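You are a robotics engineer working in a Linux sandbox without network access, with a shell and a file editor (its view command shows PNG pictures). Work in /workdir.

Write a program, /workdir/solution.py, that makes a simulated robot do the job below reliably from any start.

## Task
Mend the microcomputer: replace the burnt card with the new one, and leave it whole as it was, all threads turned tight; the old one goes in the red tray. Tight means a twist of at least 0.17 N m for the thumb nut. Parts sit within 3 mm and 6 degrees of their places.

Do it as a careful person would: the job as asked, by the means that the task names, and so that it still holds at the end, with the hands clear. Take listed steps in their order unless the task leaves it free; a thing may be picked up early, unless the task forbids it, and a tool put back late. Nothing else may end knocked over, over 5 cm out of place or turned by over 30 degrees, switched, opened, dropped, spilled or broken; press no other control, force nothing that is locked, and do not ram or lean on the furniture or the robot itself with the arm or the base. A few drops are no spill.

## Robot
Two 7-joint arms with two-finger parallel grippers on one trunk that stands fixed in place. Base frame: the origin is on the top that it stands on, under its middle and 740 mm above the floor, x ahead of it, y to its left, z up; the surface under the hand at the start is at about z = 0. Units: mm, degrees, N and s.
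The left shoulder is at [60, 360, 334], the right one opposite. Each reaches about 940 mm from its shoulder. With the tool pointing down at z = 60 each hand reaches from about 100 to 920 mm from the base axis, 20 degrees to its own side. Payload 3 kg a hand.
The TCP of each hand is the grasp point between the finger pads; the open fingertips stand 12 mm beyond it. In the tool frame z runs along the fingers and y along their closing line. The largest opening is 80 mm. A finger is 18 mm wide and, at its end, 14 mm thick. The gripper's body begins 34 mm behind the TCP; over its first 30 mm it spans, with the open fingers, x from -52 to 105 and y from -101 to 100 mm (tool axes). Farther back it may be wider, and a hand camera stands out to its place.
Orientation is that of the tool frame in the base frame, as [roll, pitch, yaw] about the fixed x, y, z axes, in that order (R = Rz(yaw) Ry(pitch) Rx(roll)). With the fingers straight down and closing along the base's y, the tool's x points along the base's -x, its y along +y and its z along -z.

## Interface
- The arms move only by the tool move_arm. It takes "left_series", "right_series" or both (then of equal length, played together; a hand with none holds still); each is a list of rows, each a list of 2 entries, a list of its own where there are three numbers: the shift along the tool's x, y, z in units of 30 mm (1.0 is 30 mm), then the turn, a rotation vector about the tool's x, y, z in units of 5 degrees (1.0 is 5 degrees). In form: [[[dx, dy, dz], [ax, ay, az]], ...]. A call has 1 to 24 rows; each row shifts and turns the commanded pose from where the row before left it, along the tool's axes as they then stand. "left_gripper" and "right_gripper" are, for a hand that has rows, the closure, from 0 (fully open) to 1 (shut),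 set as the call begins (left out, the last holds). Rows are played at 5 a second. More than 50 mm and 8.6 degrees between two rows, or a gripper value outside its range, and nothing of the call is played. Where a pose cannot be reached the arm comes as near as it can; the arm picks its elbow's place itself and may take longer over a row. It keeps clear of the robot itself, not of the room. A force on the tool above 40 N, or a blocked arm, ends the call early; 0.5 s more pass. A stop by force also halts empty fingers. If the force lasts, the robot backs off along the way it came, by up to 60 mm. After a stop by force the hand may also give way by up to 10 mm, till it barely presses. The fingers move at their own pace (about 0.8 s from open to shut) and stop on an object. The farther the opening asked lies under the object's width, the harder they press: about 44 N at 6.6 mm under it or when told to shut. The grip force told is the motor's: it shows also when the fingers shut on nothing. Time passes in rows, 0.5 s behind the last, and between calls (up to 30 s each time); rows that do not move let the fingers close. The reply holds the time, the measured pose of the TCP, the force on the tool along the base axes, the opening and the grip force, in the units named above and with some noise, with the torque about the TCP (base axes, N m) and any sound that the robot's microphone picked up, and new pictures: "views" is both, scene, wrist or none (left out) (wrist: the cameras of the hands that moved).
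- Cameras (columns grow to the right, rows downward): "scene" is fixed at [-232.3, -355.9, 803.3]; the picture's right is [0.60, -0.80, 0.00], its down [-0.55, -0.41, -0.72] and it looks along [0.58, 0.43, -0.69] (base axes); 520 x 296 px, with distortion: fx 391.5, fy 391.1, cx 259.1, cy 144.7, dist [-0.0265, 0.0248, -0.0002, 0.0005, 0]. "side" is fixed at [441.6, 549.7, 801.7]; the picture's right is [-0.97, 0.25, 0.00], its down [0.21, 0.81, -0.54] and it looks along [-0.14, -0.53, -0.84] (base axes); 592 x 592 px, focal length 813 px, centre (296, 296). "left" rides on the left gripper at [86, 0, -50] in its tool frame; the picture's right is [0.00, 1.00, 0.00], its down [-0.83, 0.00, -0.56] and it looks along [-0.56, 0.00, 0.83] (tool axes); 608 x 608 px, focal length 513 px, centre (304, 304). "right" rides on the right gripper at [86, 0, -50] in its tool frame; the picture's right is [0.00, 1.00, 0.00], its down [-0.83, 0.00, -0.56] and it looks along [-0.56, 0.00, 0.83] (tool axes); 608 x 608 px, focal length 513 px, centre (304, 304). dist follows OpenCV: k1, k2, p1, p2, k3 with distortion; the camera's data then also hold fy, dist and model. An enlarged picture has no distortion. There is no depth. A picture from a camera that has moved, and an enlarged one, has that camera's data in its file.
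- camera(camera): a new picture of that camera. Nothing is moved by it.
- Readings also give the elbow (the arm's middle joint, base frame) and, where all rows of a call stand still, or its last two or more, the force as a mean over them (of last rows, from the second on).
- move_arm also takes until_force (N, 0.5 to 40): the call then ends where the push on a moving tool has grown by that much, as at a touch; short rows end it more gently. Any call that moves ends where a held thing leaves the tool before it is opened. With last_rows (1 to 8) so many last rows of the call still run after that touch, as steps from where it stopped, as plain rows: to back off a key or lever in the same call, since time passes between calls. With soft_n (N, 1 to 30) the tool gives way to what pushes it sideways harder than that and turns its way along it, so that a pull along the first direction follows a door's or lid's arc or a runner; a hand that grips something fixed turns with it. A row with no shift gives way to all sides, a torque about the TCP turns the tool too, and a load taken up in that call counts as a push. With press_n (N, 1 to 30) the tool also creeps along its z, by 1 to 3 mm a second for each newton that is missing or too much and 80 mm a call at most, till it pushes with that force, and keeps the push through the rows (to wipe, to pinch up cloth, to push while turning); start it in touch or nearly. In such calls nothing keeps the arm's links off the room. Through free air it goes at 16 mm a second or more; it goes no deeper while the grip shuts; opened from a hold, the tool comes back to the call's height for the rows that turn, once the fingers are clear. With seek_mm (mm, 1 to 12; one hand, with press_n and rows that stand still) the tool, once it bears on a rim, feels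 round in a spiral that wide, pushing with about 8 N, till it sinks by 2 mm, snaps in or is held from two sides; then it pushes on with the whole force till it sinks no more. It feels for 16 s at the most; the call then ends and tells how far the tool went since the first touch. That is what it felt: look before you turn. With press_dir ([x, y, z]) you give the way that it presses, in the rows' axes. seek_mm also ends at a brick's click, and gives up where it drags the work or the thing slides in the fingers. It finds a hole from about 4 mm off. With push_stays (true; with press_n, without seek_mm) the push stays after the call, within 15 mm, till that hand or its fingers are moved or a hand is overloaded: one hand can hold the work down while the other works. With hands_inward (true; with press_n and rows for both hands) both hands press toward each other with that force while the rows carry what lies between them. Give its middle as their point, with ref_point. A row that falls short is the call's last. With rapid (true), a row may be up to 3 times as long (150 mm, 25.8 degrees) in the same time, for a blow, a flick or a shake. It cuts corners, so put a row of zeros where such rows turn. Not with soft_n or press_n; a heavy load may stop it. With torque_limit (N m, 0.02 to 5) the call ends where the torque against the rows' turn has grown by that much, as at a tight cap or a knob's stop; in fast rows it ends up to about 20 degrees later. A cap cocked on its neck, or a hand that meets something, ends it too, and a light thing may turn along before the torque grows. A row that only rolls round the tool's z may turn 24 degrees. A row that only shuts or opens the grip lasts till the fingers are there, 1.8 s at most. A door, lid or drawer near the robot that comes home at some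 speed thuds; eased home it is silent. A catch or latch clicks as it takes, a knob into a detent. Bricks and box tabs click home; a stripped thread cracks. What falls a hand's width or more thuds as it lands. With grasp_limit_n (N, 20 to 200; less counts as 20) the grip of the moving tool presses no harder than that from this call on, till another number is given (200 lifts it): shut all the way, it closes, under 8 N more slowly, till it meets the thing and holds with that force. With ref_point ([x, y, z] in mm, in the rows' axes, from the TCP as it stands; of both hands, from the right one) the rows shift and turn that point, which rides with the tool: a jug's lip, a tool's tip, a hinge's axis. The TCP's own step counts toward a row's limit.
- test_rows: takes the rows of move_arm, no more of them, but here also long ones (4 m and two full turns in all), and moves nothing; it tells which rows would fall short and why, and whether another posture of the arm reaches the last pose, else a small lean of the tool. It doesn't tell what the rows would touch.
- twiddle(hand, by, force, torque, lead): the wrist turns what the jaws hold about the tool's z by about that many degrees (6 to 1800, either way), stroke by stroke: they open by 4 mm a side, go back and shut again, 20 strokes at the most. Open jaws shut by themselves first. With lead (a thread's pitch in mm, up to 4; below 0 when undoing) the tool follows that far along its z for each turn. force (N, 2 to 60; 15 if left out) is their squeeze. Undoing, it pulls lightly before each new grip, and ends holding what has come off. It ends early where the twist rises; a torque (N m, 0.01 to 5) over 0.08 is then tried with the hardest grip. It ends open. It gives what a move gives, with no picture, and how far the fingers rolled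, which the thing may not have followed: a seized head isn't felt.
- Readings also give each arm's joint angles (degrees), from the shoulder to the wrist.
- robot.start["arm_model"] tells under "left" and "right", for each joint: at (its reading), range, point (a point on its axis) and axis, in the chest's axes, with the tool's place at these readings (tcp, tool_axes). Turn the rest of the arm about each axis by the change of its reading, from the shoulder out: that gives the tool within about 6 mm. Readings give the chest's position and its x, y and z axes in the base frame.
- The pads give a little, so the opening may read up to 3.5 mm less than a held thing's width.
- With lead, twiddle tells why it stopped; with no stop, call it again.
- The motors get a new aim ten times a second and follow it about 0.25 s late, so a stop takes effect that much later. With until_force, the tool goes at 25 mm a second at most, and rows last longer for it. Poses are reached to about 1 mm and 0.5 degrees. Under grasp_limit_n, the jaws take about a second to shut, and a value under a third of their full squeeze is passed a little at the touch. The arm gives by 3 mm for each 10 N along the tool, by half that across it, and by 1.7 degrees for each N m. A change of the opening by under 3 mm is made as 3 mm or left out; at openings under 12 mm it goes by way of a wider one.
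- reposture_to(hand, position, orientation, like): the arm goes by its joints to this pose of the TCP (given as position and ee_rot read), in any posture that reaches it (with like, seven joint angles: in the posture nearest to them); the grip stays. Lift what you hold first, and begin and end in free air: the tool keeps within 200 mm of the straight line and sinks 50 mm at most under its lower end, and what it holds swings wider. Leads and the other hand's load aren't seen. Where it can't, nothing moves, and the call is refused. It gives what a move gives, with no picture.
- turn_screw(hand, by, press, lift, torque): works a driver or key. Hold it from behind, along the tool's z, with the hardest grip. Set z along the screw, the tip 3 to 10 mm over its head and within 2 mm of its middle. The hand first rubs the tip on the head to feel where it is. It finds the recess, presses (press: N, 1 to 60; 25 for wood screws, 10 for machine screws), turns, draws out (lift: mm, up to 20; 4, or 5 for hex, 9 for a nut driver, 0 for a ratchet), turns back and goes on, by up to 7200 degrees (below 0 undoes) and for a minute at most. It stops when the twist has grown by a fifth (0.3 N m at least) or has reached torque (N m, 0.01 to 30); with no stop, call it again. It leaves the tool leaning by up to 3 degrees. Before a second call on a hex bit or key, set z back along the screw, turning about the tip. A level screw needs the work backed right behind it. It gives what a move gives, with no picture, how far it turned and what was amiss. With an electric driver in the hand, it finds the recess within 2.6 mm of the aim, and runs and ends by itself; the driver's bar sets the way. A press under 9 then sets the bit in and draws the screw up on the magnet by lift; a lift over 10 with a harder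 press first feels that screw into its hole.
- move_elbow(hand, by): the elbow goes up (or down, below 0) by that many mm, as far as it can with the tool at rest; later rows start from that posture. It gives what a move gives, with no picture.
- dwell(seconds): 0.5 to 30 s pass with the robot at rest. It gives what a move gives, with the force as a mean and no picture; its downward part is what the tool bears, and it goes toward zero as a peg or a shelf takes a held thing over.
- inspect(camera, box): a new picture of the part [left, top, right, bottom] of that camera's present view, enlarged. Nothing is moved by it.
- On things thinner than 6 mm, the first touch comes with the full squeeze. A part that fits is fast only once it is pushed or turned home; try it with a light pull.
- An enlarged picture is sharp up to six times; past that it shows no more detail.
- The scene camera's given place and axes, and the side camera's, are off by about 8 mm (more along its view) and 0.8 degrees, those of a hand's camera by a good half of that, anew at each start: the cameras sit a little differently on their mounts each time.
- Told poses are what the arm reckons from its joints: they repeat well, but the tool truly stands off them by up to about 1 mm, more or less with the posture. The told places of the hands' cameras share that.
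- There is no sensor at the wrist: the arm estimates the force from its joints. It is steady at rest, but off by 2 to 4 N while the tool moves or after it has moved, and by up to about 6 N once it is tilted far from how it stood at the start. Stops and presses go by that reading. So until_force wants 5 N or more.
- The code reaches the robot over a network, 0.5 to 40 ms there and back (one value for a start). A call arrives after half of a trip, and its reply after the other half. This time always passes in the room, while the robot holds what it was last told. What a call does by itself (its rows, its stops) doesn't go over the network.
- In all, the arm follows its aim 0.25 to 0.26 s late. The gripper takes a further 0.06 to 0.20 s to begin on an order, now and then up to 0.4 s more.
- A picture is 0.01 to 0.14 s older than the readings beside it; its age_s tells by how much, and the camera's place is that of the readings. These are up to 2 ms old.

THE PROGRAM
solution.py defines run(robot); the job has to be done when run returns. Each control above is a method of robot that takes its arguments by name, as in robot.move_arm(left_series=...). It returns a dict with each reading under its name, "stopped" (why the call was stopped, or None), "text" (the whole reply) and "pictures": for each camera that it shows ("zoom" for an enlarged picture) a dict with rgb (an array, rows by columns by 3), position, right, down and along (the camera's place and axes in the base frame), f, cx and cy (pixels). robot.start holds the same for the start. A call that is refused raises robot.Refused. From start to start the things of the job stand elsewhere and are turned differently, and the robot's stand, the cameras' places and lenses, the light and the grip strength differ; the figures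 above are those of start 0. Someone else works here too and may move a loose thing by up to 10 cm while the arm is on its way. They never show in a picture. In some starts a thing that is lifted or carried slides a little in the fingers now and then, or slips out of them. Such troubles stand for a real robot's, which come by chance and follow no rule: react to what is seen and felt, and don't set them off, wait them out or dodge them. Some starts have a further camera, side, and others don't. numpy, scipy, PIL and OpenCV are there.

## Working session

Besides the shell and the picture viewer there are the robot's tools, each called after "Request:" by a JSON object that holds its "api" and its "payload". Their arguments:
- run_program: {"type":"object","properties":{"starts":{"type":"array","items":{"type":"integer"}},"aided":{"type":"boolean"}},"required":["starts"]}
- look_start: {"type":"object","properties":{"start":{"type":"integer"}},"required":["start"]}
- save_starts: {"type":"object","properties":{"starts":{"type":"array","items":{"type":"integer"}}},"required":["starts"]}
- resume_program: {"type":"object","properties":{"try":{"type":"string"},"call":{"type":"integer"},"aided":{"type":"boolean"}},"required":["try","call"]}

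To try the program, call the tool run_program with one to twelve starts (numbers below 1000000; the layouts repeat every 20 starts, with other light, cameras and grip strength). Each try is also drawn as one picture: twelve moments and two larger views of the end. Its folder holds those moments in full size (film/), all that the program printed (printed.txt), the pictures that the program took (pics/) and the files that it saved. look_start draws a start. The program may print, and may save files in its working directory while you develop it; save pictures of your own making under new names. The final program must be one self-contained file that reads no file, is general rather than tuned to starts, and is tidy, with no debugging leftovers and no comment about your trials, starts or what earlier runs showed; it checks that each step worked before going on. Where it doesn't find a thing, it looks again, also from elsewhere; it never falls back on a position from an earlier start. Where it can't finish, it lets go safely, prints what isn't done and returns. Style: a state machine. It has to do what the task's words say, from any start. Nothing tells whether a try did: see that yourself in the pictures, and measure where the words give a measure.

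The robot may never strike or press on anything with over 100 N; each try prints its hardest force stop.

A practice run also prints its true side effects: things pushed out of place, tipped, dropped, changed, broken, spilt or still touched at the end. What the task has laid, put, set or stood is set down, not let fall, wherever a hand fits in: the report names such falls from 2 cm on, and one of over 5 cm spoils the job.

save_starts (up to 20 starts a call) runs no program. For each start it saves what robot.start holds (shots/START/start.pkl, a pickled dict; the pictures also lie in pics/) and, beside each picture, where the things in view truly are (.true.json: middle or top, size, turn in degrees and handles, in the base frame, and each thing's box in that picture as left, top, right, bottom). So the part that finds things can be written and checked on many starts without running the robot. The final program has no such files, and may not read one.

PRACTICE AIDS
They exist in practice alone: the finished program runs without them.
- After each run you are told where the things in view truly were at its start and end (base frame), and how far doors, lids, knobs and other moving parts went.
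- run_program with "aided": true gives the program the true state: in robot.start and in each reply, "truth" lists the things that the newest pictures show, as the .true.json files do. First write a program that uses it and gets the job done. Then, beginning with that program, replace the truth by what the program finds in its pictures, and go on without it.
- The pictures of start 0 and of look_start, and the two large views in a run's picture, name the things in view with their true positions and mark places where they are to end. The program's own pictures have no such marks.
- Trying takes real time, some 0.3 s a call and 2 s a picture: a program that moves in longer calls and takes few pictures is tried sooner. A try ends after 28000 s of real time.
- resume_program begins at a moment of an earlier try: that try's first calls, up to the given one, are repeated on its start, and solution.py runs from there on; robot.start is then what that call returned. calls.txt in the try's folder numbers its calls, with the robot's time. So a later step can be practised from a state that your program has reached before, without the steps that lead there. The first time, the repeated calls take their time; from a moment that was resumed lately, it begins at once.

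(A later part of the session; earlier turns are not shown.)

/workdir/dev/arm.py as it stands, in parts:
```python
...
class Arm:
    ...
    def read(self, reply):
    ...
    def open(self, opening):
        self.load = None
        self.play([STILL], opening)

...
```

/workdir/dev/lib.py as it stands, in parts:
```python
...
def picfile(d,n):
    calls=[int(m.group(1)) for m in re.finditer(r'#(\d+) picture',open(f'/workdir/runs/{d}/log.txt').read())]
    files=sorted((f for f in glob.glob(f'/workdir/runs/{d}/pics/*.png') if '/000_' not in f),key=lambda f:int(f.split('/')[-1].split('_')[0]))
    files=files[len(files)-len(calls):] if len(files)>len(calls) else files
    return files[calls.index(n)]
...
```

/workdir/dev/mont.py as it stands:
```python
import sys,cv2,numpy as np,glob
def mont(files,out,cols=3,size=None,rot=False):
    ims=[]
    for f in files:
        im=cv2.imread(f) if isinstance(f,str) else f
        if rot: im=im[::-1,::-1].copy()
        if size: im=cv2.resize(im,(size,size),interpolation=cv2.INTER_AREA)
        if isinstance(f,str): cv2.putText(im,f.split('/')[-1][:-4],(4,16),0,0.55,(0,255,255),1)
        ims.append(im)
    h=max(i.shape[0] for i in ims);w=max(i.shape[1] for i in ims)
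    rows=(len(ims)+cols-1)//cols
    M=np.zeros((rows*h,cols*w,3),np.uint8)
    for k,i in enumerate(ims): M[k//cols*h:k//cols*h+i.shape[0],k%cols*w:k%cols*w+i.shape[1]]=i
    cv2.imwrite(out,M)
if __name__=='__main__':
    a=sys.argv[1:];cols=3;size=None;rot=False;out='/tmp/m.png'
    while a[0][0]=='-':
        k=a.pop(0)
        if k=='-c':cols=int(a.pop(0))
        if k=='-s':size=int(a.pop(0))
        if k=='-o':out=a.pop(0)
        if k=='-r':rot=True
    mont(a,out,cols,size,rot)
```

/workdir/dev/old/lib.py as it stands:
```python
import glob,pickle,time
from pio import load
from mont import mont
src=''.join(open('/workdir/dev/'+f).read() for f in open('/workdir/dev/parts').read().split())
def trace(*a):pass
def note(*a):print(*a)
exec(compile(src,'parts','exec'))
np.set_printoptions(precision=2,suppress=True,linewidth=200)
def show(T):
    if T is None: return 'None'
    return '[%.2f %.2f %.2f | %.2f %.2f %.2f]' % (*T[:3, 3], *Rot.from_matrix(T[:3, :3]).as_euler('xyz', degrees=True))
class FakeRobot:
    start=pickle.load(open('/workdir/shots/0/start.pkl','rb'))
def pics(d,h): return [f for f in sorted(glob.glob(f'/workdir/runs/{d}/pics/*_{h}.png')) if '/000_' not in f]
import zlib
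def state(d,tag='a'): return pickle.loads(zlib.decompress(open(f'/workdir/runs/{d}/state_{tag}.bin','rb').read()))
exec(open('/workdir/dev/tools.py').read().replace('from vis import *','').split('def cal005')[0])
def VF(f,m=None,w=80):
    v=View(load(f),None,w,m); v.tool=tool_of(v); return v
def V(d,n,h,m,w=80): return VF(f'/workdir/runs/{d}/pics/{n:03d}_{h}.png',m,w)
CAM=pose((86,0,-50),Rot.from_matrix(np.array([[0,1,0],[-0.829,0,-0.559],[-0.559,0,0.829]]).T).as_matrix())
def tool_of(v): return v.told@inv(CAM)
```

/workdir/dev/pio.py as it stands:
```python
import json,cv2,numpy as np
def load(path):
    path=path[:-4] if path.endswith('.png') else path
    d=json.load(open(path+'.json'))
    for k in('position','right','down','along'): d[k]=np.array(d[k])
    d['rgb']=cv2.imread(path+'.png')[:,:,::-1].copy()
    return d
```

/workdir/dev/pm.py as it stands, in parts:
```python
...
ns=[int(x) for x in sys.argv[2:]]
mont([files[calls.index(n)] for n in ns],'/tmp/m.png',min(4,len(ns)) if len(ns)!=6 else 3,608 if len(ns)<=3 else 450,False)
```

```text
lay the burnt card in the tray: the burnt card is not where it was
lay the burnt card in the tray: the fingers missed the burnt card
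lay the burnt card in the tray: the fingers missed the burnt card
lay the burnt card in the tray: the fingers missed the burnt card
lay the burnt card in the tray: the fingers missed the burnt card
lay the burnt card in the tray: the fingers missed the burnt card
lay the burnt card in the tray: the fingers missed the burnt card
lay the burnt card in the tray: the fingers missed the burnt card
lay the burnt card in the tray: the fingers missed the burnt card
lay the burnt card in the tray: the fingers missed the burnt card
lay the burnt card in the tray: the fingers missed the burnt card
lay the burnt card in the tray: the fingers missed the burnt card
lay the burnt card in the tray: the fingers missed the burnt card
lay the burnt card in the tray: the fingers missed the burnt card
lay the burnt card in the tray: the fingers missed the burnt card
lay the burnt card in the tray: the fingers missed the burnt card
lay the burnt card in the tray: the fingers missed the burnt card
lay the burnt card in the tray: the fingers missed the burnt card
lay the burnt card in the tray: the fingers missed the burnt card
lay the burnt card in the tray: the burnt card is not where it was
lay the burnt card in the tray: the fingers missed the burnt card
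lay the burnt card in the tray: the fingers missed the burnt card
lay the burnt card in the tray: the fingers missed the burnt card
Not done: lay the burnt card in the tray; put the new card in its slot; press the new card home; take the hands away

start 78: the program ran to its end; ended at 1968 s after 1055 calls; force stops 0; side effects: none; picture: runs/019_start78/film.png
truly, at the start (base frame, mm): cage lid middle [230.0, 90.0, 115.0], turned -90.0 degrees; processor card middle [230.0, 132.0, 66.0], turned -90.0 degrees; new card middle [102.0, 117.0, 41.0], turned -128.0 degrees; program card middle [230.0, 76.0, 66.0], turned -90.0 degrees; serial card middle [230.0, 48.0, 66.0], turned -90.0 degrees; thumb nut middle [230.0, 162.0, 114.0], turned -90.0 degrees; thumb nut middle [230.0, 18.0, 114.0], turned -90.0 degrees; burnt card middle [230.0, 104.0, 66.0], turned -90.0 degrees; red tray top [263.0, -102.0, 4.0], turned 118.0 degrees; leaflet middle [515.0, 185.0, 133.0], turned -85.0 degrees; leaflet middle [590.0, -420.0, 133.0], turned -90.0 degrees; white rig board middle [373.0, -260.0, 11.0], turned -88.0 degrees
truly, at the end (base frame, mm): cage lid middle [484.0, 532.0, 13.0], turned -90.0 degrees; processor card middle [222.0, 144.0, 66.0], turned -85.0 degrees; new card middle [225.0, 104.0, 61.0], turned -85.0 degrees; program card middle [227.0, 89.0, 66.0], turned -85.0 degrees; serial card middle [229.0, 61.0, 66.0], turned -85.0 degrees; thumb nut middle [309.0, 245.0, 9.0], turned -90.0 degrees; thumb nut middle [357.0, -29.0, 9.0], turned -75.0 degrees; burnt card middle [256.0, -107.0, 7.0], turned -141.0 degrees; red tray top [265.0, -103.0, 4.0], turned 117.0 degrees; pink chip case middle [217.0, -954.0, 10.0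], turned -95.0 degrees; white kit box left side middle [108.0, -1032.0, 2.0], turned to 0.0 degrees (shut 90.0, open 0.0); black cartridge middle [220.0, -876.0, 9.0], turned -84.0 degrees; white kit box left back ear middle [203.0, -1032.0, 2.0], turned to 0.0 degrees (shut 90.0, open 0.0); white kit box left front ear middle [10.0, -1032.0, 2.0], turned to -0.0 degrees (shut 90.0, open 0.0); teal t-shirt middle [255.0, 790.0, 24.0], its own corners (two of the hem, then the upper outer ends) [[271.0, 781.0, 28.0], [63.0, 824.0, 2.0], [185.0, 892.0, 1.0], [266.0, 888.0, 69.0]], the middle of its top edge [187.0, 943.0, 24.0], 21% lying open; white kit box middle [108.0, -1140.0, 2.0], turned -90.0 degrees
truly, parts that move: white kit box left side turns from 90 (shut) to 0 (open) degrees: 0 at the start, 0 to 0 on the way, 0 at the end; white kit box left back ear turns from 90 (shut) to 0 (open) degrees: 0 at the start, 0 to 0 on the way, 0 at the end; white kit box left front ear turns from 90 (shut) to 0 (open) degrees: -0 at the start, -0 to -0 on the way, -0 at the end
lay the burnt card in the tray: the burnt card slipped out of the fingers
lay the burnt card in the tray: something was in the way of the burnt card
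lay the burnt card in the tray: something was in the way of the burnt card
lay the burnt card in the tray: something was in the way of the burnt card
lay the burnt card in the tray: something was in the way of the burnt card
lay the burnt card in the tray: something was in the way of the burnt card
lay the burnt card in the tray: something was in the way of the burnt card
lay the burnt card in the tray: something was in the way of the burnt card
lay the burnt card in the tray: something was in the way of the burnt card
lay the burnt card in the tray: something was in the way of the burnt card
lay the burnt card in the tray: something was in the way of the burnt card
put the new card in its slot: the new card slipped out of the fingers
put the new card in its slot: the new card slipped out of the fingers
put the new card in its slot: the new card is not where it was
put the new card in its slot: the fingers missed the new card
put the new card in its slot: the new card is caught
put the new card in its slot: the new card is caught
put the new card in its slot: the new card is not where it was
put the new card in its slot: the new card is caught
put the new card in its slot: the new card is caught
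put the new card in its slot: the new card is caught
put the new card in its slot: the new card is caught
put the new card in its slot: the new card is caught
put the new card in its slot: the new card is caught
put the new card in its slot: the new card is caught
put the new card in its slot: the new card is caught
put the new card in its slot: the new card is caught
put the new card in its slot: the new card is caught
put the new card in its slot: the new card is caught
put the new card in its slot: the new card is caught
put the new card in its slot: the new card is not where it was
put the new card in its slot: the new card is caught
put the new card in its slot: the new card is caught
put the new card in its slot: the new card is caught
put the new card in its slot: the new card is caught
put the new card in its slot: the new card is caught
Not done: put the new card in its slot; press the new card home; take the hands away

start 79: the program ran to its end; ended at 354 s after 191 calls; force stops 0; side effects: cage burnt was dropped, not set down; picture: runs/019_start79/film.png
truly, at the start (base frame, mm): cage lid middle [230.0, 90.0, 115.0], turned -90.0 degrees; processor card middle [230.0, 132.0, 66.0], turned -90.0 degrees; new card middle [272.0, 271.0, 41.0], turned -87.0 degrees; program card middle [230.0, 76.0, 66.0], turned -90.0 degrees; serial card middle [230.0, 48.0, 66.0], turned -90.0 degrees; thumb nut middle [230.0, 162.0, 114.0], turned -90.0 degrees; thumb nut middle [230.0, 18.0, 114.0], turned -90.0 degrees; burnt card middle [230.0, 104.0, 66.0], turned -90.0 degrees; red tray top [176.0, -107.0, 4.0], turned 90.0 degrees; leaflet middle [517.0, 87.0, 133.0], turned -96.0 degrees; card stand middle [272.0, 271.0, 22.0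], turned -87.0 degrees
truly, at the end (base frame, mm): cage lid middle [436.0, 453.0, 13.0], turned -90.0 degrees; processor card middle [229.0, 132.0, 66.0], turned -90.0 degrees; new card middle [272.0, 271.0, 41.0], turned -87.0 degrees; program card middle [229.0, 76.0, 66.0], turned -90.0 degrees; serial card middle [229.0, 48.0, 66.0], turned -90.0 degrees; thumb nut middle [340.0, 164.0, 9.0], turned -51.0 degrees; thumb nut middle [325.0, -45.0, 9.0], turned -45.0 degrees; burnt card middle [128.0, 84.0, 5.0], turned 85.0 degrees; red tray top [176.0, -107.0, 4.0], turned 90.0 degrees; pink chip case middle [217.0, -954.0, 10.0], turned -95.0 degrees; white kit box left side middle [109.0, -1032.0, 2.0], turned to 0.0 degrees (shut 90.0, open 0.0); black cartridge middle [220.0, -876.0, 9.0], turned -84.0 degrees; white kit box left back ear middle [204.0, -1032.0, 2.0], turned to 0.0 degrees (shut 90.0, open 0.0); white kit box left front ear middle [11.0, -1032.0, 2.0], turned to -0.0 degrees (shut 90.0, open 0.0); teal t-shirt middle [255.0, 790.0, 24.0], its own corners (two of the hem, then the upper outer ends) [[270.0, 781.0, 28.0], [63.0, 824.0, 2.0], [185.0, 892.0, 1.0], [265.0, 888.0, 69.0]], the middle of its top edge [187.0, 943.0, 24.0], 21% lying open; white kit box middle [109.0, -1140.0, 2.0], turned -90.0 degrees
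truly, parts that move: white kit box left lid wing turns from 90 (shut) to 0 (open) degrees: 0 at the start, 0 to 0 on the way, 0 at the end; white kit box left side turns from 90 (shut) to 0 (open) degrees: 0 at the start, 0 to 0 on the way, 0 at the end; white kit box left back ear turns from 90 (shut) to 0 (open) degrees: 0 at the start, 0 to 0 on the way, 0 at the end; white kit box left front ear turns from 90 (shut) to 0 (open) degrees: -0 at the start, -0 to -0 on the way, -0 at the end
lay the burnt card in the tray: the burnt card slipped out of the fingers
lay the burnt card in the tray: there is no way to take the burnt card
lay the burnt card in the tray: there is no way to take the burnt card
lay the burnt card in the tray: there is no way to take the burnt card
lay the burnt card in the tray: there is no way to take the burnt card
lay the burnt card in the tray: there is no way to take the burnt card
lay the burnt card in the tray: there is no way to take the burnt card
lay the burnt card in the tray: there is no way to take the burnt card
lay the burnt card in the tray: there is no way to take the burnt card
lay the burnt card in the tray: there is no way to take the burnt card
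lay the burnt card in the tray: there is no way to take the burnt card
lay the burnt card in the tray: there is no way to take the burnt card
lay the burnt card in the tray: there is no way to take the burnt card
lay the burnt card in the tray: there is no way to take the burnt card
lay the burnt card in the tray: there is no way to take the burnt card
lay the burnt card in the tray: there is no way to take the burnt card
lay the burnt card in the tray: there is no way to take the burnt card
lay the burnt card in the tray: there is no way to take the burnt card
lay the burnt card in the tray: there is no way to take the burnt card
lay the burnt card in the tray: there is no way to take the burnt card
lay the burnt card in the tray: there is no way to take the burnt card
lay the burnt card in the tray: there is no way to take the burnt card
lay the burnt card in the tray: there is no way to take the burnt card
lay the burnt card in the tray: there is no way to take the burnt card
lay the burnt card in the tray: there is no way to take the burnt card
Not done: lay the burnt card in the tray; put the new card in its slot; press the new card home; take the hands away

start 80: the program ran to its end; ended at 830 s after 437 calls; force stops 0; side effects: none; picture: runs/019_start80/film.png
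truly, at the start (base frame, mm): cage lid middle [280.0, -10.0, 115.0], turned -90.0 degrees; new card middle [276.0, 155.0, 41.0], turned -83.0 degrees; program card middle [280.0, -24.0, 66.0], turned -90.0 degrees; serial card middle [280.0, -52.0, 66.0], turned -90.0 degrees; thumb nut middle [280.0, 62.0, 114.0], turned -90.0 degrees; thumb nut middle [280.0, -82.0, 114.0], turned -90.0 degrees; burnt card middle [280.0, 4.0, 66.0], turned -90.0 degrees; red tray top [260.0, -205.0, 4.0], turned 100.0 degrees; leaflet middle [511.0, 106.0, 133.0], turned -103.0 degrees; white rig board middle [423.0, -360.0, 11.0], turned -88.0 degrees; red rig board middle [333.0, -360.0, 11.0], turned -93.0 degrees; red tray middle [260.0, -205.0, 13.0], turned -80.0 degrees; nylon spacer middle [261.0, -307.0, 8.0], turned -90.0 degrees; nylon spacer middle [257.0, -350.0, 8.0], turned -90.0 degrees; leaflet middle [640.0, -520.0, 133.0], turned -90.0 degrees; card cage middle [280.0, -10.0, 58.0], turned -90.0 degrees
truly, at the end (base frame, mm): cage lid middle [532.0, 436.0, 13.0], turned -90.0 degrees; processor card middle [279.0, 32.0, 66.0], turned -90.0 degrees; new card middle [178.0, 280.0, 3.0], turned -165.0 degrees; program card middle [278.0, -24.0, 66.0], turned -90.0 degrees; serial card middle [278.0, -52.0, 66.0], turned -90.0 degrees; thumb nut middle [309.0, 245.0, 9.0], turned -44.0 degrees; thumb nut middle [133.0, -108.0, 9.0], turned 105.0 degrees; burnt card middle [260.0, -210.0, 7.0], turned -69.0 degrees; red tray top [260.0, -207.0, 4.0], turned 100.0 degrees; black cartridge middle [270.0, -976.0, 9.0], turned -84.0 degrees; pink chip case middle [267.0, -1054.0, 10.0], turned -95.0 degrees; white kit box left side middle [158.0, -1132.0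, 2.0], turned to 0.0 degrees (shut 90.0, open 0.0); white kit box left front ear middle [60.0, -1132.0, 2.0], turned to -0.0 degrees (shut 90.0, open 0.0)
truly, parts that move: white kit box left side turns from 90 (shut) to 0 (open) degrees: 0 at the start, 0 to 0 on the way, 0 at the end; white kit box left front ear turns from 90 (shut) to 0 (open) degrees: -0 at the start, -0 to -0 on the way, -0 at the end
lay the burnt card in the tray: the burnt card slipped out of the fingers
put the new card in its slot: the new card slipped out of the fingers
put the new card in its slot: the new card slipped out of the fingers
put the new card in its slot: the right hand did not get where it was sent
put the new card in its slot: the new card is not where it was
put the new card in its slot: the right hand did not get where it was sent
put the new card in its slot: the right hand did not get where it was sent
put the new card in its slot: the right hand did not get where it was sent
put the new card in its slot: the right hand did not get where it was sent
put the new card in its slot: the right hand did not get where it was sent
put the new card in its slot: the right hand did not get where it was sent
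put the new card in its slot: the right hand did not get where it was sent
put the new card in its slot: the right hand did not get where it was sent
put the new card in its slot: the right hand did not get where it was sent
put the new card in its slot: the right hand did not get where it was sent
put the new card in its slot: the right hand did not get where it was sent
put the new card in its slot: the right hand did not get where it was sent
put the new card in its slot: the right hand did not get where it was sent
put the new card in its slot: the right hand did not get where it was sent
put the new card in its slot: the right hand did not get where it was sent
put the new card in its slot: the right hand did not get where it was sent
put the new card in its slot: the right hand did not get where it was sent
put the new card in its slot: the right hand did not get where it was sent
put the new card in its slot: the right hand did not get where it was sent
put the new card in its slot: the right hand did not get where it was sent
put the new card in its slot: the right hand did not get where it was sent
Not done: put the new card in its slot; press the new card home; take the hands away

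start 82: the program ran to its end; ended at 356 s after 190 calls; force stops 0; side effects: cage burnt was dropped, not set down; picture: runs/019_start82/film.png
truly, at the start (base frame, mm): cage lid middle [280.0, 90.0, 115.0], turned -90.0 degrees; processor card middle [280.0, 132.0, 66.0], turned -90.0 degrees; new card middle [241.0, 236.0, 41.0], turned -92.0 degrees; program card middle [280.0, 76.0, 66.0], turned -90.0 degrees; serial card middle [280.0, 48.0, 66.0], turned -90.0 degrees; thumb nut middle [280.0, 162.0, 114.0], turned -90.0 degrees; thumb nut middle [280.0, 18.0, 114.0], turned -90.0 degrees; burnt card middle [280.0, 104.0, 66.0], turned -90.0 degrees; red tray top [213.0, -75.0, 4.0], turned 79.0 degrees; leaflet middle [616.0, 37.0, 133.0], turned -100.0 degrees; leaflet middle [640.0, -420.0, 133.0], turned -90.0 degrees; white rig board middle [423.0, -260.0, 11.0], turned -88.0 degrees; red rig board middle [333.0, -260.0, 11.0], turned -93.0 degrees; card stand middle [241.0, 237.0, 22.0], turned -92.0 degrees
truly, at the end (base frame, mm): cage lid middle [452.0, 260.0, 13.0], turned -90.0 degrees; processor card middle [280.0, 132.0, 66.0], turned -90.0 degrees; new card middle [241.0, 236.0, 41.0], turned -92.0 degrees; program card middle [280.0, 76.0, 66.0], turned -90.0 degrees; serial card middle [280.0, 48.0, 66.0], turned -90.0 degrees; thumb nut middle [357.0, 228.0, 9.0], turned -77.0 degrees; thumb nut middle [371.0, -44.0, 9.0], turned -89.0 degrees; burnt card middle [80.0, 50.0, 5.0], turned 164.0 degrees; red tray top [213.0, -77.0, 4.0], turned 79.0 degrees; white kit box left side middle [159.0, -1032.0, 2.0], turned to 0.0 degrees (shut 90.0, open 0.0); white kit box left front ear middle [61.0, -1032.0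, 2.0], turned to -0.0 degrees (shut 90.0, open 0.0); pink chip case middle [267.0, -954.0, 10.0], turned -95.0 degrees; black cartridge middle [270.0, -876.0, 9.0], turned -84.0 degrees; white kit box left back ear middle [254.0, -1032.0, 2.0], turned to 0.0 degrees (shut 90.0, open 0.0); white kit box middle [159.0, -1140.0, 2.0], turned -90.0 degrees; white kit box front wall middle [63.0, -1140.0, 2.0], turned to -0.0 degrees (shut 90.0, open 0.0)
truly, parts that move: white kit box left side turns from 90 (shut) to 0 (open) degrees: 0 at the start, 0 to 0 on the way, 0 at the end; white kit box left front ear turns from 90 (shut) to 0 (open) degrees: -0 at the start, -0 to -0 on the way, -0 at the end; white kit box left back ear turns from 90 (shut) to 0 (open) degrees: 0 at the start, 0 to 0 on the way, 0 at the end; white kit box front wall turns from 90 (shut) to 0 (open) degrees: -0 at the start, -0 to -0 on the way, -0 at the end
lay the burnt card in the tray: the burnt card slipped out of the fingers
lay the burnt card in the tray: there is no way to take the burnt card
lay the burnt card in the tray: there is no way to take the burnt card
lay the burnt card in the tray: there is no way to take the burnt card
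lay the burnt card in the tray: there is no way to take the burnt card
lay the burnt card in the tray: there is no way to take the burnt card
lay the burnt card in the tray: there is no way to take the burnt card
lay the burnt card in the tray: there is no way to take the burnt card
lay the burnt card in the tray: there is no way to take the burnt card
lay the burnt card in the tray: there is no way to take the burnt card
lay the burnt card in the tray: there is no way to take the burnt card
lay the burnt card in the tray: there is no way to take the burnt card
lay the burnt card in the tray: there is no way to take the burnt card
lay the burnt card in the tray: there is no way to take the burnt card
lay the burnt card in the tray: there is no way to take the burnt card
lay the burnt card in the tray: there is no way to take the burnt card
lay the burnt card in the tray: there is no way to take the burnt card
lay the burnt card in the tray: there is no way to take the burnt card
lay the burnt card in the tray: there is no way to take the burnt card
lay the burnt card in the tray: there is no way to take the burnt card
lay the burnt card in the tray: there is no way to take the burnt card
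lay the burnt card in the tray: there is no way to take the burnt card
lay the burnt card in the tray: there is no way to take the burnt card
lay the burnt card in the tray: there is no way to take the burnt card
lay the burnt card in the tray: there is no way to take the burnt card
Not done: lay the burnt card in the tray; put the new card in its slot; press the new card home; take the hands away

start 87: the program ran to its end; ended at 5031 s after 2334 calls; force stops 0; side effects: none; picture: runs/019_start87/film.png
truly, at the start (base frame, mm): cage lid middle [280.0, 90.0, 115.0], turned -90.0 degrees; processor card middle [280.0, 132.0, 66.0], turned -90.0 degrees; new card middle [156.0, 141.0, 41.0], turned -102.0 degrees; program card middle [280.0, 76.0, 66.0], turned -90.0 degrees; serial card middle [280.0, 48.0, 66.0], turned -90.0 degrees; thumb nut middle [280.0, 162.0, 114.0], turned -90.0 degrees; thumb nut middle [280.0, 18.0, 114.0], turned -90.0 degrees; burnt card middle [280.0, 104.0, 66.0], turned -90.0 degrees; red tray top [249.0, -94.0, 4.0], turned 98.0 degrees; leaflet middle [637.0, 73.0, 133.0], turned -92.0 degrees; leaflet middle [640.0, -420.0, 133.0], turned -90.0 degrees; white rig board middle [423.0, -260.0, 11.0], turned -88.0 degrees
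truly, at the end (base frame, mm): cage lid middle [437.0, 213.0, 13.0], turned -90.0 degrees; processor card middle [280.0, 131.0, 66.0], turned -89.0 degrees; new card middle [-7.0, 91.0, 5.0], turned 123.0 degrees; program card middle [280.0, 75.0, 66.0], turned -89.0 degrees; serial card middle [280.0, 47.0, 66.0], turned -89.0 degrees; thumb nut middle [325.0, 245.0, 9.0], turned -44.0 degrees; thumb nut middle [371.0, -44.0, 9.0], turned -51.0 degrees; burnt card middle [244.0, -92.0, 9.0], turned 113.0 degrees; red tray top [249.0, -102.0, 4.0], turned 95.0 degrees; white kit box left side middle [159.0, -1032.0, 2.0], turned to 0.0 degrees (shut 90.0, open 0.0); white kit box left front ear middle [61.0, -1032.0, 2.0], turned to -0.0 degrees (shut 90.0, open 0.0); pink chip case middle [267.0, -954.0, 10.0], turned -95.0 degrees; black cartridge middle [270.0, -876.0, 9.0], turned -84.0 degrees; white kit box left back ear middle [254.0, -1032.0, 2.0], turned to 0.0 degrees (shut 90.0, open 0.0); white kit box middle [159.0, -1140.0, 2.0], turned -90.0 degrees; white kit box front wall middle [63.0, -1140.0, 2.0], turned to -0.0 degrees (shut 90.0, open 0.0)
truly, parts that move: white kit box left side turns from 90 (shut) to 0 (open) degrees: 0 at the start, 0 to 0 on the way, 0 at the end; white kit box left front ear turns from 90 (shut) to 0 (open) degrees: -0 at the start, -0 to -0 on the way, -0 at the end; white kit box left back ear turns from 90 (shut) to 0 (open) degrees: 0 at the start, 0 to 0 on the way, 0 at the end; white kit box front wall turns from 90 (shut) to 0 (open) degrees: -0 at the start, -0 to -0 on the way, -0 at the end
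lay the burnt card in the tray: the burnt card slipped out of the fingers
lay the burnt card in the tray: the burnt card slipped out of the fingers
put the new card in its slot: the new card slipped out of the fingers
put the new card in its slot: the left hand did not get where it was sent
put the new card in its slot: the left hand did not get where it was sent
put the new card in its slot: the new card cannot be found
put the new card in its slot: the new card cannot be found
put the new card in its slot: the right hand did not get where it was sent
put the new card in its slot: the right hand did not get where it was sent
put the new card in its slot: the new card cannot be found
put the new card in its slot: the new card cannot be found
put the new card in its slot: the right hand did not get where it was sent
put the new card in its slot: the new card cannot be found
put the new card in its slot: the new card cannot be found
put the new card in its slot: the new card cannot be found
put the new card in its slot: the new card cannot be found
put the new card in its slot: the new card cannot be found
put the new card in its slot: the new card cannot be found
put the new card in its slot: the right hand did not get where it was sent
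put the new card in its slot: the new card cannot be found
put the new card in its slot: the new card cannot be found
put the new card in its slot: the right hand did not get where it was sent
put the new card in its slot: the new card cannot be found
put the new card in its slot: the new card cannot be found
put the new card in its slot: the new card cannot be found
put the new card in its slot: the new card cannot be found
put the new card in its slot: the new card cannot be found
Not done: put the new card in its slot; press the new card home; take the hands away

start 89: the program ran to its end; ended at 494 s after 260 calls; force stops 0; side effects: cage burnt was dropped, not set down; picture: runs/019_start89/film.png
truly, at the start (base frame, mm): cage lid middle [180.0, 40.0, 115.0], turned -90.0 degrees; processor card middle [180.0, 82.0, 66.0], turned -90.0 degrees; new card middle [198.0, 197.0, 41.0], turned -109.0 degrees; program card middle [180.0, 26.0, 66.0], turned -90.0 degrees; serial card middle [180.0, -2.0, 66.0], turned -90.0 degrees; thumb nut middle [180.0, 112.0, 114.0], turned -90.0 degrees; thumb nut middle [180.0, -32.0, 114.0], turned -90.0 degrees; burnt card middle [180.0, 54.0, 66.0], turned -90.0 degrees; red tray top [161.0, -127.0, 4.0], turned 100.0 degrees; leaflet middle [426.0, 8.0, 133.0], turned -94.0 degrees; leaflet middle [540.0, -470.0, 133.0], turned -90.0 degrees; white rig board middle [323.0, -310.0, 11.0], turned -88.0 degrees
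truly, at the end (base frame, mm): cage lid middle [436.0, 371.0, 13.0], turned -75.0 degrees; processor card middle [179.0, 82.0, 66.0], turned -90.0 degrees; new card middle [198.0, 197.0, 41.0], turned -109.0 degrees; program card middle [179.0, 26.0, 66.0], turned -90.0 degrees; serial card middle [179.0, -2.0, 66.0], turned -90.0 degrees; thumb nut middle [292.0, 277.0, 9.0], turned -121.0 degrees; thumb nut middle [243.0, -107.0, 12.0], turned -56.0 degrees; burnt card middle [274.0, -167.0, 3.0], turned -27.0 degrees; red tray top [161.0, -127.0, 4.0], turned 100.0 degrees; black cartridge middle [170.0, -926.0, 9.0], turned -84.0 degrees; pink chip case middle [167.0, -1004.0, 10.0], turned -95.0 degrees; white kit box left back ear middle [153.0, -1082.0, 2.0], turned to 0.0 degrees (shut 90.0, open 0.0); white kit box left side middle [58.0, -1082.0, 2.0], turned to 0.0 degrees (shut 90.0, open 0.0); teal t-shirt middle [205.0, 740.0, 24.0], its own corners (two of the hem, then the upper outer ends) [[221.0, 731.0, 28.0], [13.0, 774.0, 2.0], [135.0, 842.0, 1.0], [216.0, 838.0, 69.0]], the middle of its top edge [137.0, 893.0, 24.0], 21% lying open; white kit box left lid wing middle [247.0, -1092.0, 2.0], turned to 0.0 degrees (shut 90.0, open 0.0); white kit box left front ear middle [-40.0, -1082.0, 2.0], turned to -0.0 degrees (shut 90.0, open 0.0)
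truly, parts that move: white kit box left back ear turns from 90 (shut) to 0 (open) degrees: 0 at the start, 0 to 0 on the way, 0 at the end; white kit box left side turns from 90 (shut) to 0 (open) degrees: 0 at the start, 0 to 0 on the way, 0 at the end; white kit box left lid wing turns from 90 (shut) to 0 (open) degrees: 0 at the start, 0 to 0 on the way, 0 at the end; white kit box left front ear turns from 90 (shut) to 0 (open) degrees: -0 at the start, -0 to -0 on the way, -0 at the end
lay the burnt card in the tray: the burnt card slipped out of the fingers
lay the burnt card in the tray: the fingers missed the burnt card
lay the burnt card in the tray: the burnt card slipped out of the fingers
lay the burnt card in the tray: there is no way to take the burnt card
lay the burnt card in the tray: there is no way to take the burnt card
lay the burnt card in the tray: there is no way to take the burnt card
lay the burnt card in the tray: there is no way to take the burnt card
lay the burnt card in the tray: there is no way to take the burnt card
lay the burnt card in the tray: there is no way to take the burnt card
lay the burnt card in the tray: there is no way to take the burnt card
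lay the burnt card in the tray: there is no way to take the burnt card
lay the burnt card in the tray: there is no way to take the burnt card
lay the burnt card in the tray: there is no way to take the burnt card
lay the burnt card in the tray: there is no way to take the burnt card
lay the burnt card in the tray: there is no way to take the burnt card
lay the burnt card in the tray: there is no way to take the burnt card
lay the burnt card in the tray: there is no way to take the burnt card
lay the burnt card in the tray: there is no way to take the burnt card
lay the burnt card in the tray: there is no way to take the burnt card
lay the burnt card in the tray: there is no way to take the burnt card
lay the burnt card in the tray: there is no way to take the burnt card
lay the burnt card in the tray: there is no way to take the burnt card
lay the burnt card in the tray: there is no way to take the burnt card
lay the burnt card in the tray: there is no way to take the burnt card
lay the burnt card in the tray: there is no way to take the burnt card
Not done: lay the burnt card in the tray; put the new card in its slot; press the new card home; take the hands away
```

```bash
cd /workdir/dev; cat > sm.py <<'EOF'
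import sys,re
for d in sys.argv[1:]:
    print('==',d); n=0; last=None; cnt=0; out=[]; want=0
    for l in open(f'/workdir/runs/{d}/log.txt'):
        m=re.match(r'  #(\d+)',l)
        if m: n=int(m.group(1))
        if l.startswith('SABOTAGE'): out.append('#%d DROP %s'%(n,re.sub(r'\.\d\d','',l[9:].split('[')[0]+l.split('in cage')[-1].strip()))); want=1
        elif l.startswith('TROUBLE') and 'slipped' not in l or (l.startswith('TROUBLE') and not want):
            t=re.sub(r'^.*? (the (fingers|left hand|right hand)|there is|something|the \w+ \w+ (is|does|has|cannot|slipped))',r'\1',l.strip()[8:])
            if out and out[-1].split(' ',1)[1].split(' x')[0]==t: 
                a=out[-1].split(' x'); out[-1]=a[0]+' x%d'%(int(a[1])+1 if len(a)>1 else 2)
            else: out.append('#%d %s'%(n,t))
        elif want and 'TRUE' in l and 'card' in l: out.append('#%d   -> %s'%(n,l.strip()[5:])); want=0
    print('\n'.join(out[:14]))
EOF
python sm.py 019_start{71,73,74,75,76,77,78,79,80,82,87,89} | cut -c1-130
```

```text
== 019_start71
#139 the left nut slipped out of the fingers x2
#216 DROP burnt card [11 -42 94 | -13 -0 -10]
#250   -> burnt card [280.3 -70.7  72.5] err [-2.7 -4.7 11.5] yaw -3.7/-90.0 tilt 21.2/8
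#261 DROP burnt card [7 -79 93 | -23 2 2]
#267   -> burnt card [ 378.2 -116.7   13.1] err [ 2.2 -1.7 -2.9] yaw 13.3/-167.0 tilt 90.7/90
== 019_start73
#180 DROP burnt card [31 -85 76 | -24 -0 -11]
#186   -> burnt card [ 251.2 -123.1   18.1] err [-1.8  0.9  0.1] yaw -98.7/-4.0 tilt 107.9/108
#227 DROP new card [9 123 35 | 0 -0 12]
#250   -> new card [303.3 151.9  18.8] err [ 0.3 -0.1 -1.2] yaw 1.0/-89.0 tilt 56.8/57
#257 the fingers missed the new card x5
#326 the new card is not where it was
#348 the fingers missed the new card x18
== 019_start74
#180 DROP burnt card [27 -78 94 | -22 -0 -6]
#186   -> burnt card [ 251.5 -135.1    6.1] err [-0.5 -0.1  1.1] yaw 90.6/180.0 tilt 88.7/90
#193 the fingers missed the burnt card x12
#344 something was in the way of the left hand
#349 the left hand did not get where it was sent
#355 something was in the way of the left hand
#363 the fingers missed the burnt card x4
#426 the red tray is not where it was
#475 DROP new card [-60 108 81 | 0 -0 -26]
#481   -> new card [169.2  82.1  44.9] err [-0.8  0.1 -1.1] yaw 41.9/-43.0 tilt 27.5/28
#481 there is no way to take the new card x24
== 019_start75
#168 the left hand did not get where it was sent x6
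#226 DROP burnt card [-17 -58 94 | 14 -0 -57]
#251   -> burnt card [ 92.8 -47.4  15.4] err [0.8 0.6 0.4] yaw -98.9/-9.0 tilt 107.3/108
#251 the tray there is no way to take the burnt card x24
== 019_start76
#182 DROP burnt card [28 -92 67 | -27 -0 -15]
#188   -> burnt card [332.3 -22.3  15.4] err [ 0.3 -0.3 -0.6] yaw 4.0/-87.0 tilt 65.0/64
#199 DROP burnt card [48 -91 16 | -72 -1 -0]
#214   -> burnt card [377.7  -4.6   3.9] err [-0.3 -0.6 -1.1] yaw -8.3/81.0 tilt 90.8/90
#214 the tray there is no way to take the burnt card x23
== 019_start77
#180 DROP burnt card [45 -94 62 | -27 -0 -15]
#186   -> burnt card [292.3 -71.8  14.8] err [-0.7  0.2 -0.2] yaw 20.2/-70.0 tilt 64.9/65
#197 DROP burnt card [56 -101 11 | -31 -0 16]
#220   -> burnt card [236.2 -86.3   4.1] err [-0.8 -0.3 -0.9] yaw 58.9/150.0 tilt 90.1/90
#223 the burnt card is not where it was
#235 the fingers missed the burnt card x18
#481 the burnt card is not where it was
#493 the fingers missed the burnt card x3
== 019_start78
#183 DROP burnt card [25 -99 43 | -29 -0 -19]
#190   -> burnt card [261.1 -60.2  18.8] err [ 0.1  0.8 -0.2] yaw 27.0/-63.0 tilt 64.5/65
#203 something was in the way of the burnt card x10
#296 DROP new card [-0 12 85 | 0 -0 -0]
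#302   -> new card [237.1 104.2  60.3] err [ 0.1 -0.8 -1.7] yaw 1.6/-88.0 tilt 5.4/5
#314 DROP new card [2 14 81 | -0 0 0]
#320   -> new card [234.5  97.   60.7] err [ 0.5 -0.  -0.3] yaw 2.6/-87.0 tilt 8.7/8
#323 the new card is not where it was
#343 the fingers missed the new card
#370 the new card is caught x2
#411 the new card is not where it was
#436 the new card is caught x12
#907 the new card is not where it was
#936 the new card is caught x5
== 019_start79
#182 DROP burnt card [-13 -30 95 | -7 0 4]
#188   -> burnt card [127.3  83.7   4.8] err [-0.7 -0.3 -0.2] yaw -3.8/85.0 tilt 90.0/90
#188 the tray there is no way to take the burnt card x24
== 019_start80
#182 DROP burnt card [-19 -101 43 | -30 -0 18]
#189   -> burnt card [ 244.9 -169.5   18.9] err [-0.1 -0.5 -0.1] yaw 10.6/-80.0 tilt 64.7/65
#229 DROP new card [0 14 85 | 0 -0 0]
#235   -> new card [277.9   4.9  65.5] err [-0.1  0.9 -1.5] yaw -179.8/-90.0 tilt 0.0/0
#265 the new card slipped out of the fingers
#268 the right hand did not get where it was sent
#308 the new card is not where it was
#322 the right hand did not get where it was sent x21
== 019_start82
#181 DROP burnt card [-25 -53 81 | 11 -0 -4]
#187   -> burnt card [81.5 49.8  5. ] err [ 1.5 -0.2  0. ] yaw 73.6/164.0 tilt 89.8/90
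#187 the tray there is no way to take the burnt card x24
== 019_start87
#182 DROP burnt card [-0 -0 82 | -3 0 -3]
#223   -> burnt card [275.  106.4  54.1] err [ 1.   8.4 -8.9] yaw 15.7/-75.0 tilt 8.3/18
#235 DROP burnt card [-24 -73 87 | -34 0 20]
#250   -> burnt card [270.4 -29.   18.5] err [ 0.4 -1.   0.5] yaw 4.6/-85.0 tilt 59.2/59
#291 DROP new card [-61 32 82 | 0 0 -6]
#364 the left hand did not get where it was sent x2
#541 the new card cannot be found x2
#673 the right hand did not get where it was sent x2
#806 the new card cannot be found x2
#945 the right hand did not get where it was sent
#1042 the new card cannot be found x6
#1599 the right hand did not get where it was sent
#1690 the new card cannot be found x2
#1832 the right hand did not get where it was sent
== 019_start89
#182 DROP burnt card [-2 -8 81 | -3 -0 2]
#189   -> burnt card [176.4  53.4  66.3] err [-0.6 -0.6  0.3] yaw -38.0/-114.0 tilt 39.1/39
#201 the fingers missed the burnt card
#238 DROP burnt card [57 -78 68 | 29 -27 -38]
#256   -> burnt card [ 273.7 -167.     2.8] err [-0.3 -0.  -0.2] yaw 63.4/-27.0 tilt 86.0/86
#256 the tray there is no way to take the burnt card x22
```

```bash
cd /workdir/dev; cat > pe.py <<'EOF'
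import sys,re
from lib import *
# pe.py run:call ... -> the first picture at/after each call
fs=[]
for a in sys.argv[1:]:
    d,n=a.split(':'); d=d if '_' in d else '%s_start%s'%tuple(d.split('/'))
    calls=[int(m.group(1)) for m in re.finditer(r'#(\d+) picture',open(f'/workdir/runs/{d}/log.txt').read())]
    c=min((c for c in calls if c>=int(n)),default=calls[-1])
    im=cv2.imread(picfile(d,c)); cv2.putText(im,'%s #%d'%(d[-2:],c),(4,26),0,0.9,(0,255,255),2); fs.append(im)
mont(fs,'/tmp/m.png',4 if len(fs)>6 or len(fs)==4 else 3,420 if len(fs)>6 else 500)
EOF
./py pe.py 019/71:218 019/71:249 019/73:249 019/74:185 019/74:480 019/75:250 019/76:213 019/77:219 019/78:319 019/79:187 019/82:186 019/89:255
```

```text
(no output)
```

View /tmp/m.png

```text
The path /tmp/m.png does not exist. Please provide a valid path.
```

```bash
cd /workdir/dev; cat py; python pe.py 019/71:218 019/71:249 019/73:249 019/74:185 019/74:480 019/75:250 019/76:213 019/77:219 019/78:319 019/79:187 019/82:186 019/89:255; ls -la /tmp/m.png
```

```text
#!/bin/bash
cd /workdir/dev; rm -f /tmp/m.png; { echo 'from lib import *'; cat; } > /workdir/dev/_t.py; python _t.py "$@"
-rw-r--r-- 1 agent agent 2869372 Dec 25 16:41 /tmp/m.png
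```

View /tmp/m.png

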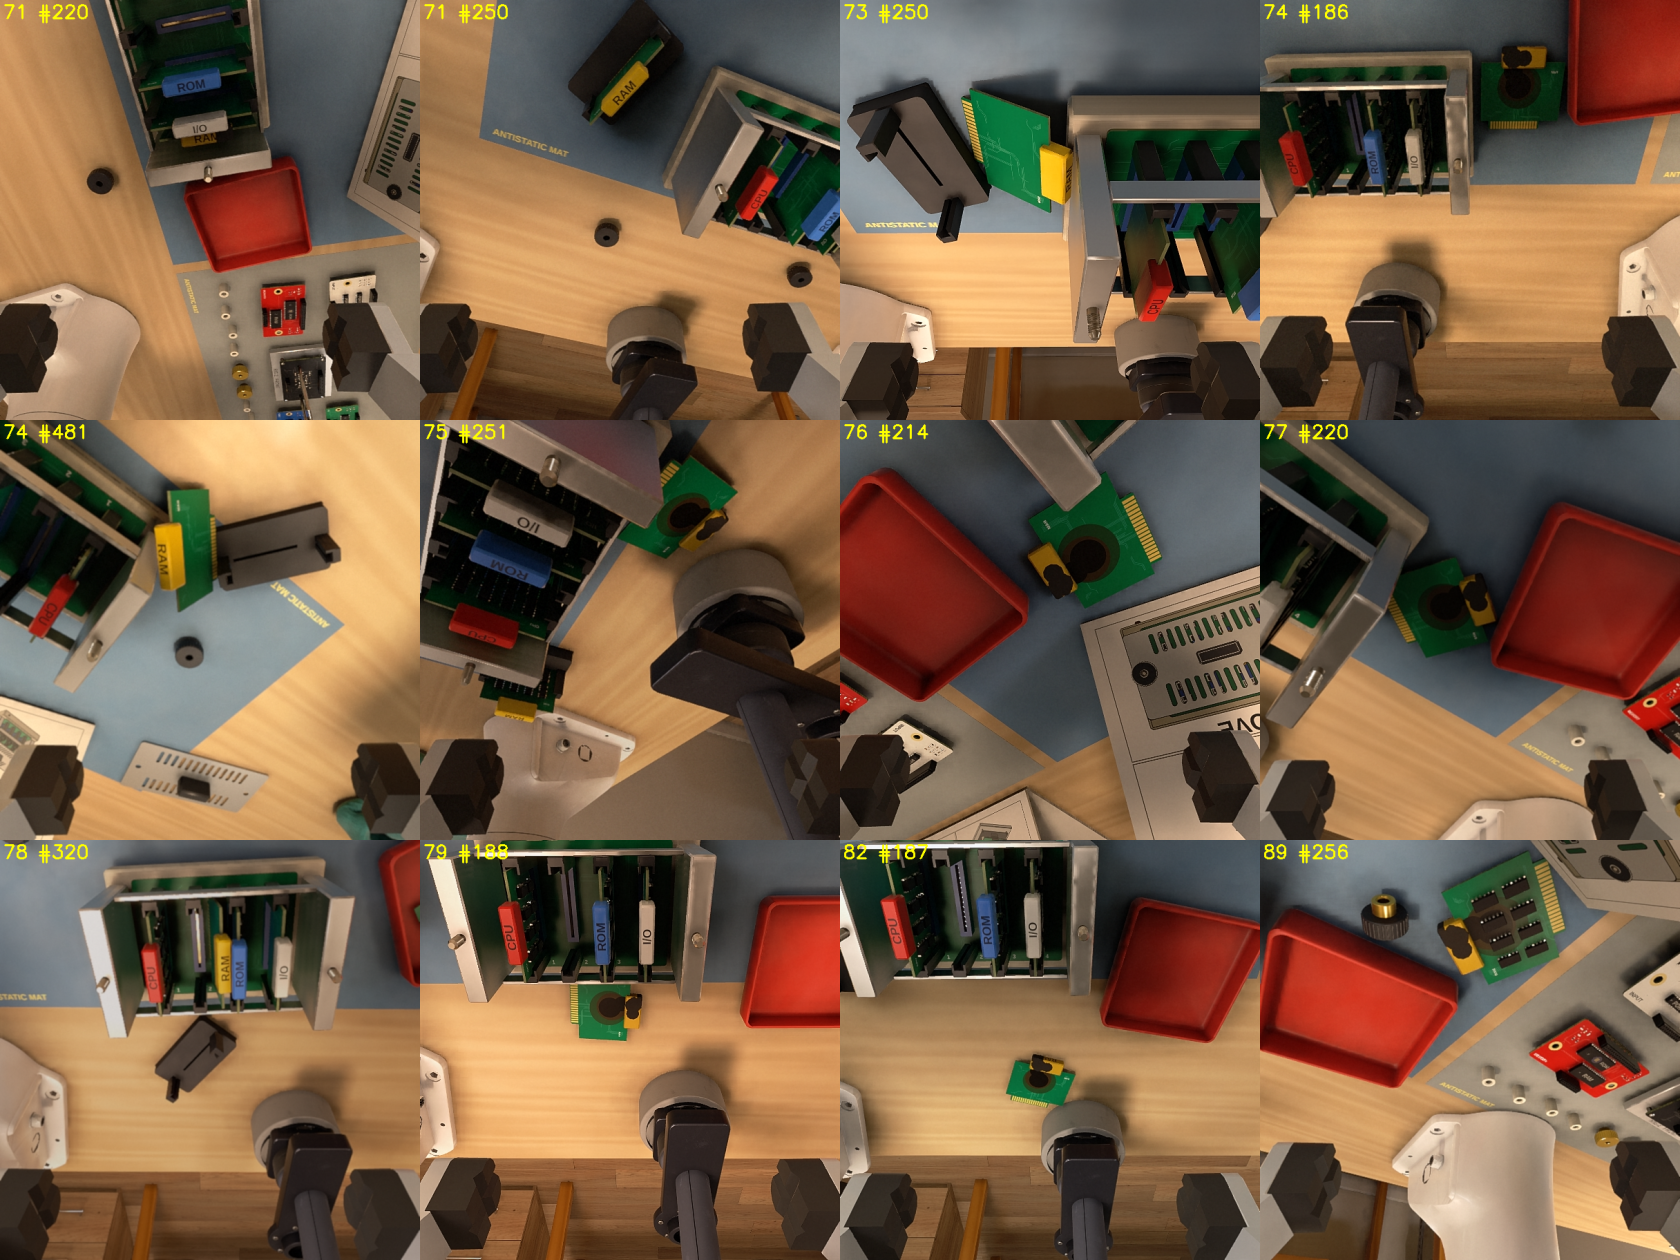

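```bash
cd /workdir/dev; sed -n '/^STATE pull/,$p' ../runs/019_start75/log.txt | grep -v ' picture ' | head -32 | cut -c1-330
```

```text
STATE pull the burnt card call 165
    routes [379. 390. 397. 450. 550. 396. 391. 391. 391. 392. 403. 375. 452. 407. 392. 393. 393.]
  #166 t310.2 L go<rise<travel p[419.4 339.9 149.6] y-75.1 F[0.9, -0.5, -0.8] T-0.07 w33.8 q[43, -14, -44, 162, -20, 29, -57] 
  #167 t314.4 L travel<views_of<locate p[292.7 251.7 150.6] y-75.5 F[-0.1, -0.9, -0.5] T0.02 w80.0 q[-31, -98, 85, 173, 86, 99, -100] left hand out of reach, approached as far as the arm can: row 6 (row 6: joint 2, 4 at its end (1 is at the shoulder); short by 32.0 mm and 0.0 degrees)
  #168 t315.3 L travel<views_of<locate p[298.9 257.1 150.5] y-75.4 F[-0.9, -1.1, 0.1] T0.03 w80.0 q[-34, -98, 85, 173, 86, 98, -102] left hand out of reach, approached as far as the arm can: row 1 (row 1: the arm would meet the robot's body; short by 22.0 mm and 0.0 degrees)
TROUBLE pull the burnt card the left hand did not get where it was sent
  #169 t318.1 L feel<back_off p[298.3 256.2 195.7] y-75.4 F[-0.5, -0.9, -0.7] T-0.04 w80.0 q[-31, -82, 69, 172, 68, 85, -99] 
  #170 t319.2 L raise_elbow<back_off p[298.9 256.5 195.3] y-75.4 F[-0.4, -1.7, -0.6] T0.02 w80.0 q[-24, -67, 61, 173, 59, 70, -93] left hand out of reach, approached as far as the arm can: row 1
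    routes [410. 436. 415. 328. 328. 415. 407. 430. 434. 532. 423. 532. 532. 532. 416. 433. 480.]
  #171 t322.0 L travel<back_off p[187.1 27.4 270.8] y-90.0 F[-0.3, -0.7, 0.6] T-0.18 w80.0 q[-5, -77, 65, 151, 61, 90, -70] left hand out of reach, approached as far as the arm can: row 11 (row 11: the arm would meet the robot's body; short by 6.0 mm and 0.0 degrees)
  #172 t334.3 L travel<back_off p[298.1 256.7 194.0] y-75.3 F[0.0, -0.1, 1.3] T0.12 w80.0 q[-31, -81, 68, 172, 68, 84, -99] 
STATE pull the burnt card call 172
    routes [431. 460. 445. 428. 438. 397. 438. 444. 445. 517. 451. 545. 511. 545. 438. 447. 488.]
  #173 t336.6 L travel<views_of<locate p[183.1 49.1 178.1] y-75.2 F[0.9, -0.1, 0.2] T-0.05 w80.0 q[-2, -79, 79, 160, 76, 84, -58] left hand out of reach, approached as far as the arm can: row 8 (row 8: the arm would meet the robot's body; short by 32.0 mm and 0.0 degrees)
  #174 t346.9 L travel<views_of<locate p[298.6 256.8 195.6] y-75.2 F[-0.1, -1.8, -0.2] T0.13 w80.0 q[-27, -73, 65, 172, 63, 77, -96] 
TROUBLE pull the burnt card the left hand did not get where it was sent
  #175 t347.8 L raise_elbow<back_off p[298.4 256.9 195.3] y-75.2 F[0.1, -2.1, 0.9] T0.05 w80.0 q[-23, -67, 61, 173, 59, 70, -93] left hand out of reach, approached as far as the arm can: row 1
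    routes [410. 437. 415. 328. 328. 407. 407. 430. 434. 532. 423. 532. 532. 532. 416. 433. 480.]
  #176 t350.6 L travel<back_off p[186.5 29.0 271.2] y-90.2 F[-0.3, -0.3, 0.4] T-0.01 w80.0 q[-6, -79, 64, 151, 62, 91, -71] left hand out of reach, approached as far as the arm can: row 11 (row 11: the arm would meet the robot's body; short by 7.0 mm and 0.0 degrees)
  #177 t362.8 L travel<back_off p[297.9 257.7 196.4] y-75.4 F[0.3, -2.9, 0.2] T0.01 w80.0 q[-30, -80, 68, 172, 67, 83, -99] 
STATE pull the burnt card call 177
    routes [415. 437. 422. 414. 512. 512. 422. 437. 437. 488. 437. 538. 539. 538. 422. 439. 472.]
  #178 t365.6 L travel<views_of<locate p[193.4 112.4 179.3] y-77.9 F[-0.2, 0.0, 0.9] T0.11 w80.0 q[2, -98, 79, 173, 87, 97, -68] left hand out of reach, approached as far as the arm can: row 10 (row 10: joint 2, 4 at its end (1 is at the shoulder); short by 1.0 mm and 5.0 degrees)
  #179 t375.1 L travel<views_of<locate p[297.2 257.8 196.8] y-75.2 F[-1.3, -2.0, 0.3] T-0.03 w80.0 q[-27, -75, 65, 173, 64, 78, -96] 
TROUBLE pull the burnt card the left hand did not get where it was sent
  #180 t376.0 L raise_elbow<back_off p[297.3 257.8 196.8] y-75.2 F[-1.3, -2.0, 0.3] T0.02 w80.0 q[-24, -70, 62, 173, 61, 73, -94] left hand out of reach, approached as far as the arm can: row 1
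    routes [410. 431. 414. 328. 328. 407. 407. 430. 434. 532. 423. 532. 532. 532. 408. 433. 480.]
  #181 t379.0 L travel<back_off p[185.2 19.1 273.9] y-90.1 F[1.5, -1.2, -0.1] T0.0 w80.0 q[-5, -74, 64, 150, 60, 88, -68] left hand out of reach, approached as far as the arm can: row 12 (row 12: the arm would meet the robot's body; short by 30.0 mm and 0.0 degrees)
  #182 t391.6 L travel<back_off p[297.1 257.7 196.3] y-75.3 F[-0.4, -2.0, -0.2] T0.07 w80.0 q[-30, -81, 68, 172, 67, 84, -98] 
STATE pull the burnt card call 182
    routes [415. 437. 422. 396. 512. 512. 422. 437. 437. 488. 422. 538. 539. 538. 422. 439. 467.]
  #183 t394.1 L travel<views_of<locate p[192.3 112.7 179.5] y-77.8 F[1.6, -1.7, 0.8] T0.08 w80.0 q[3, -98, 79, 173, 87, 96, -67] left hand out of reach, approached as far as the arm can: row 9 (row 9: joint 2, 4 at its end (1 is at the shoulder); short by 1.0 mm and 5.0 degrees)
```

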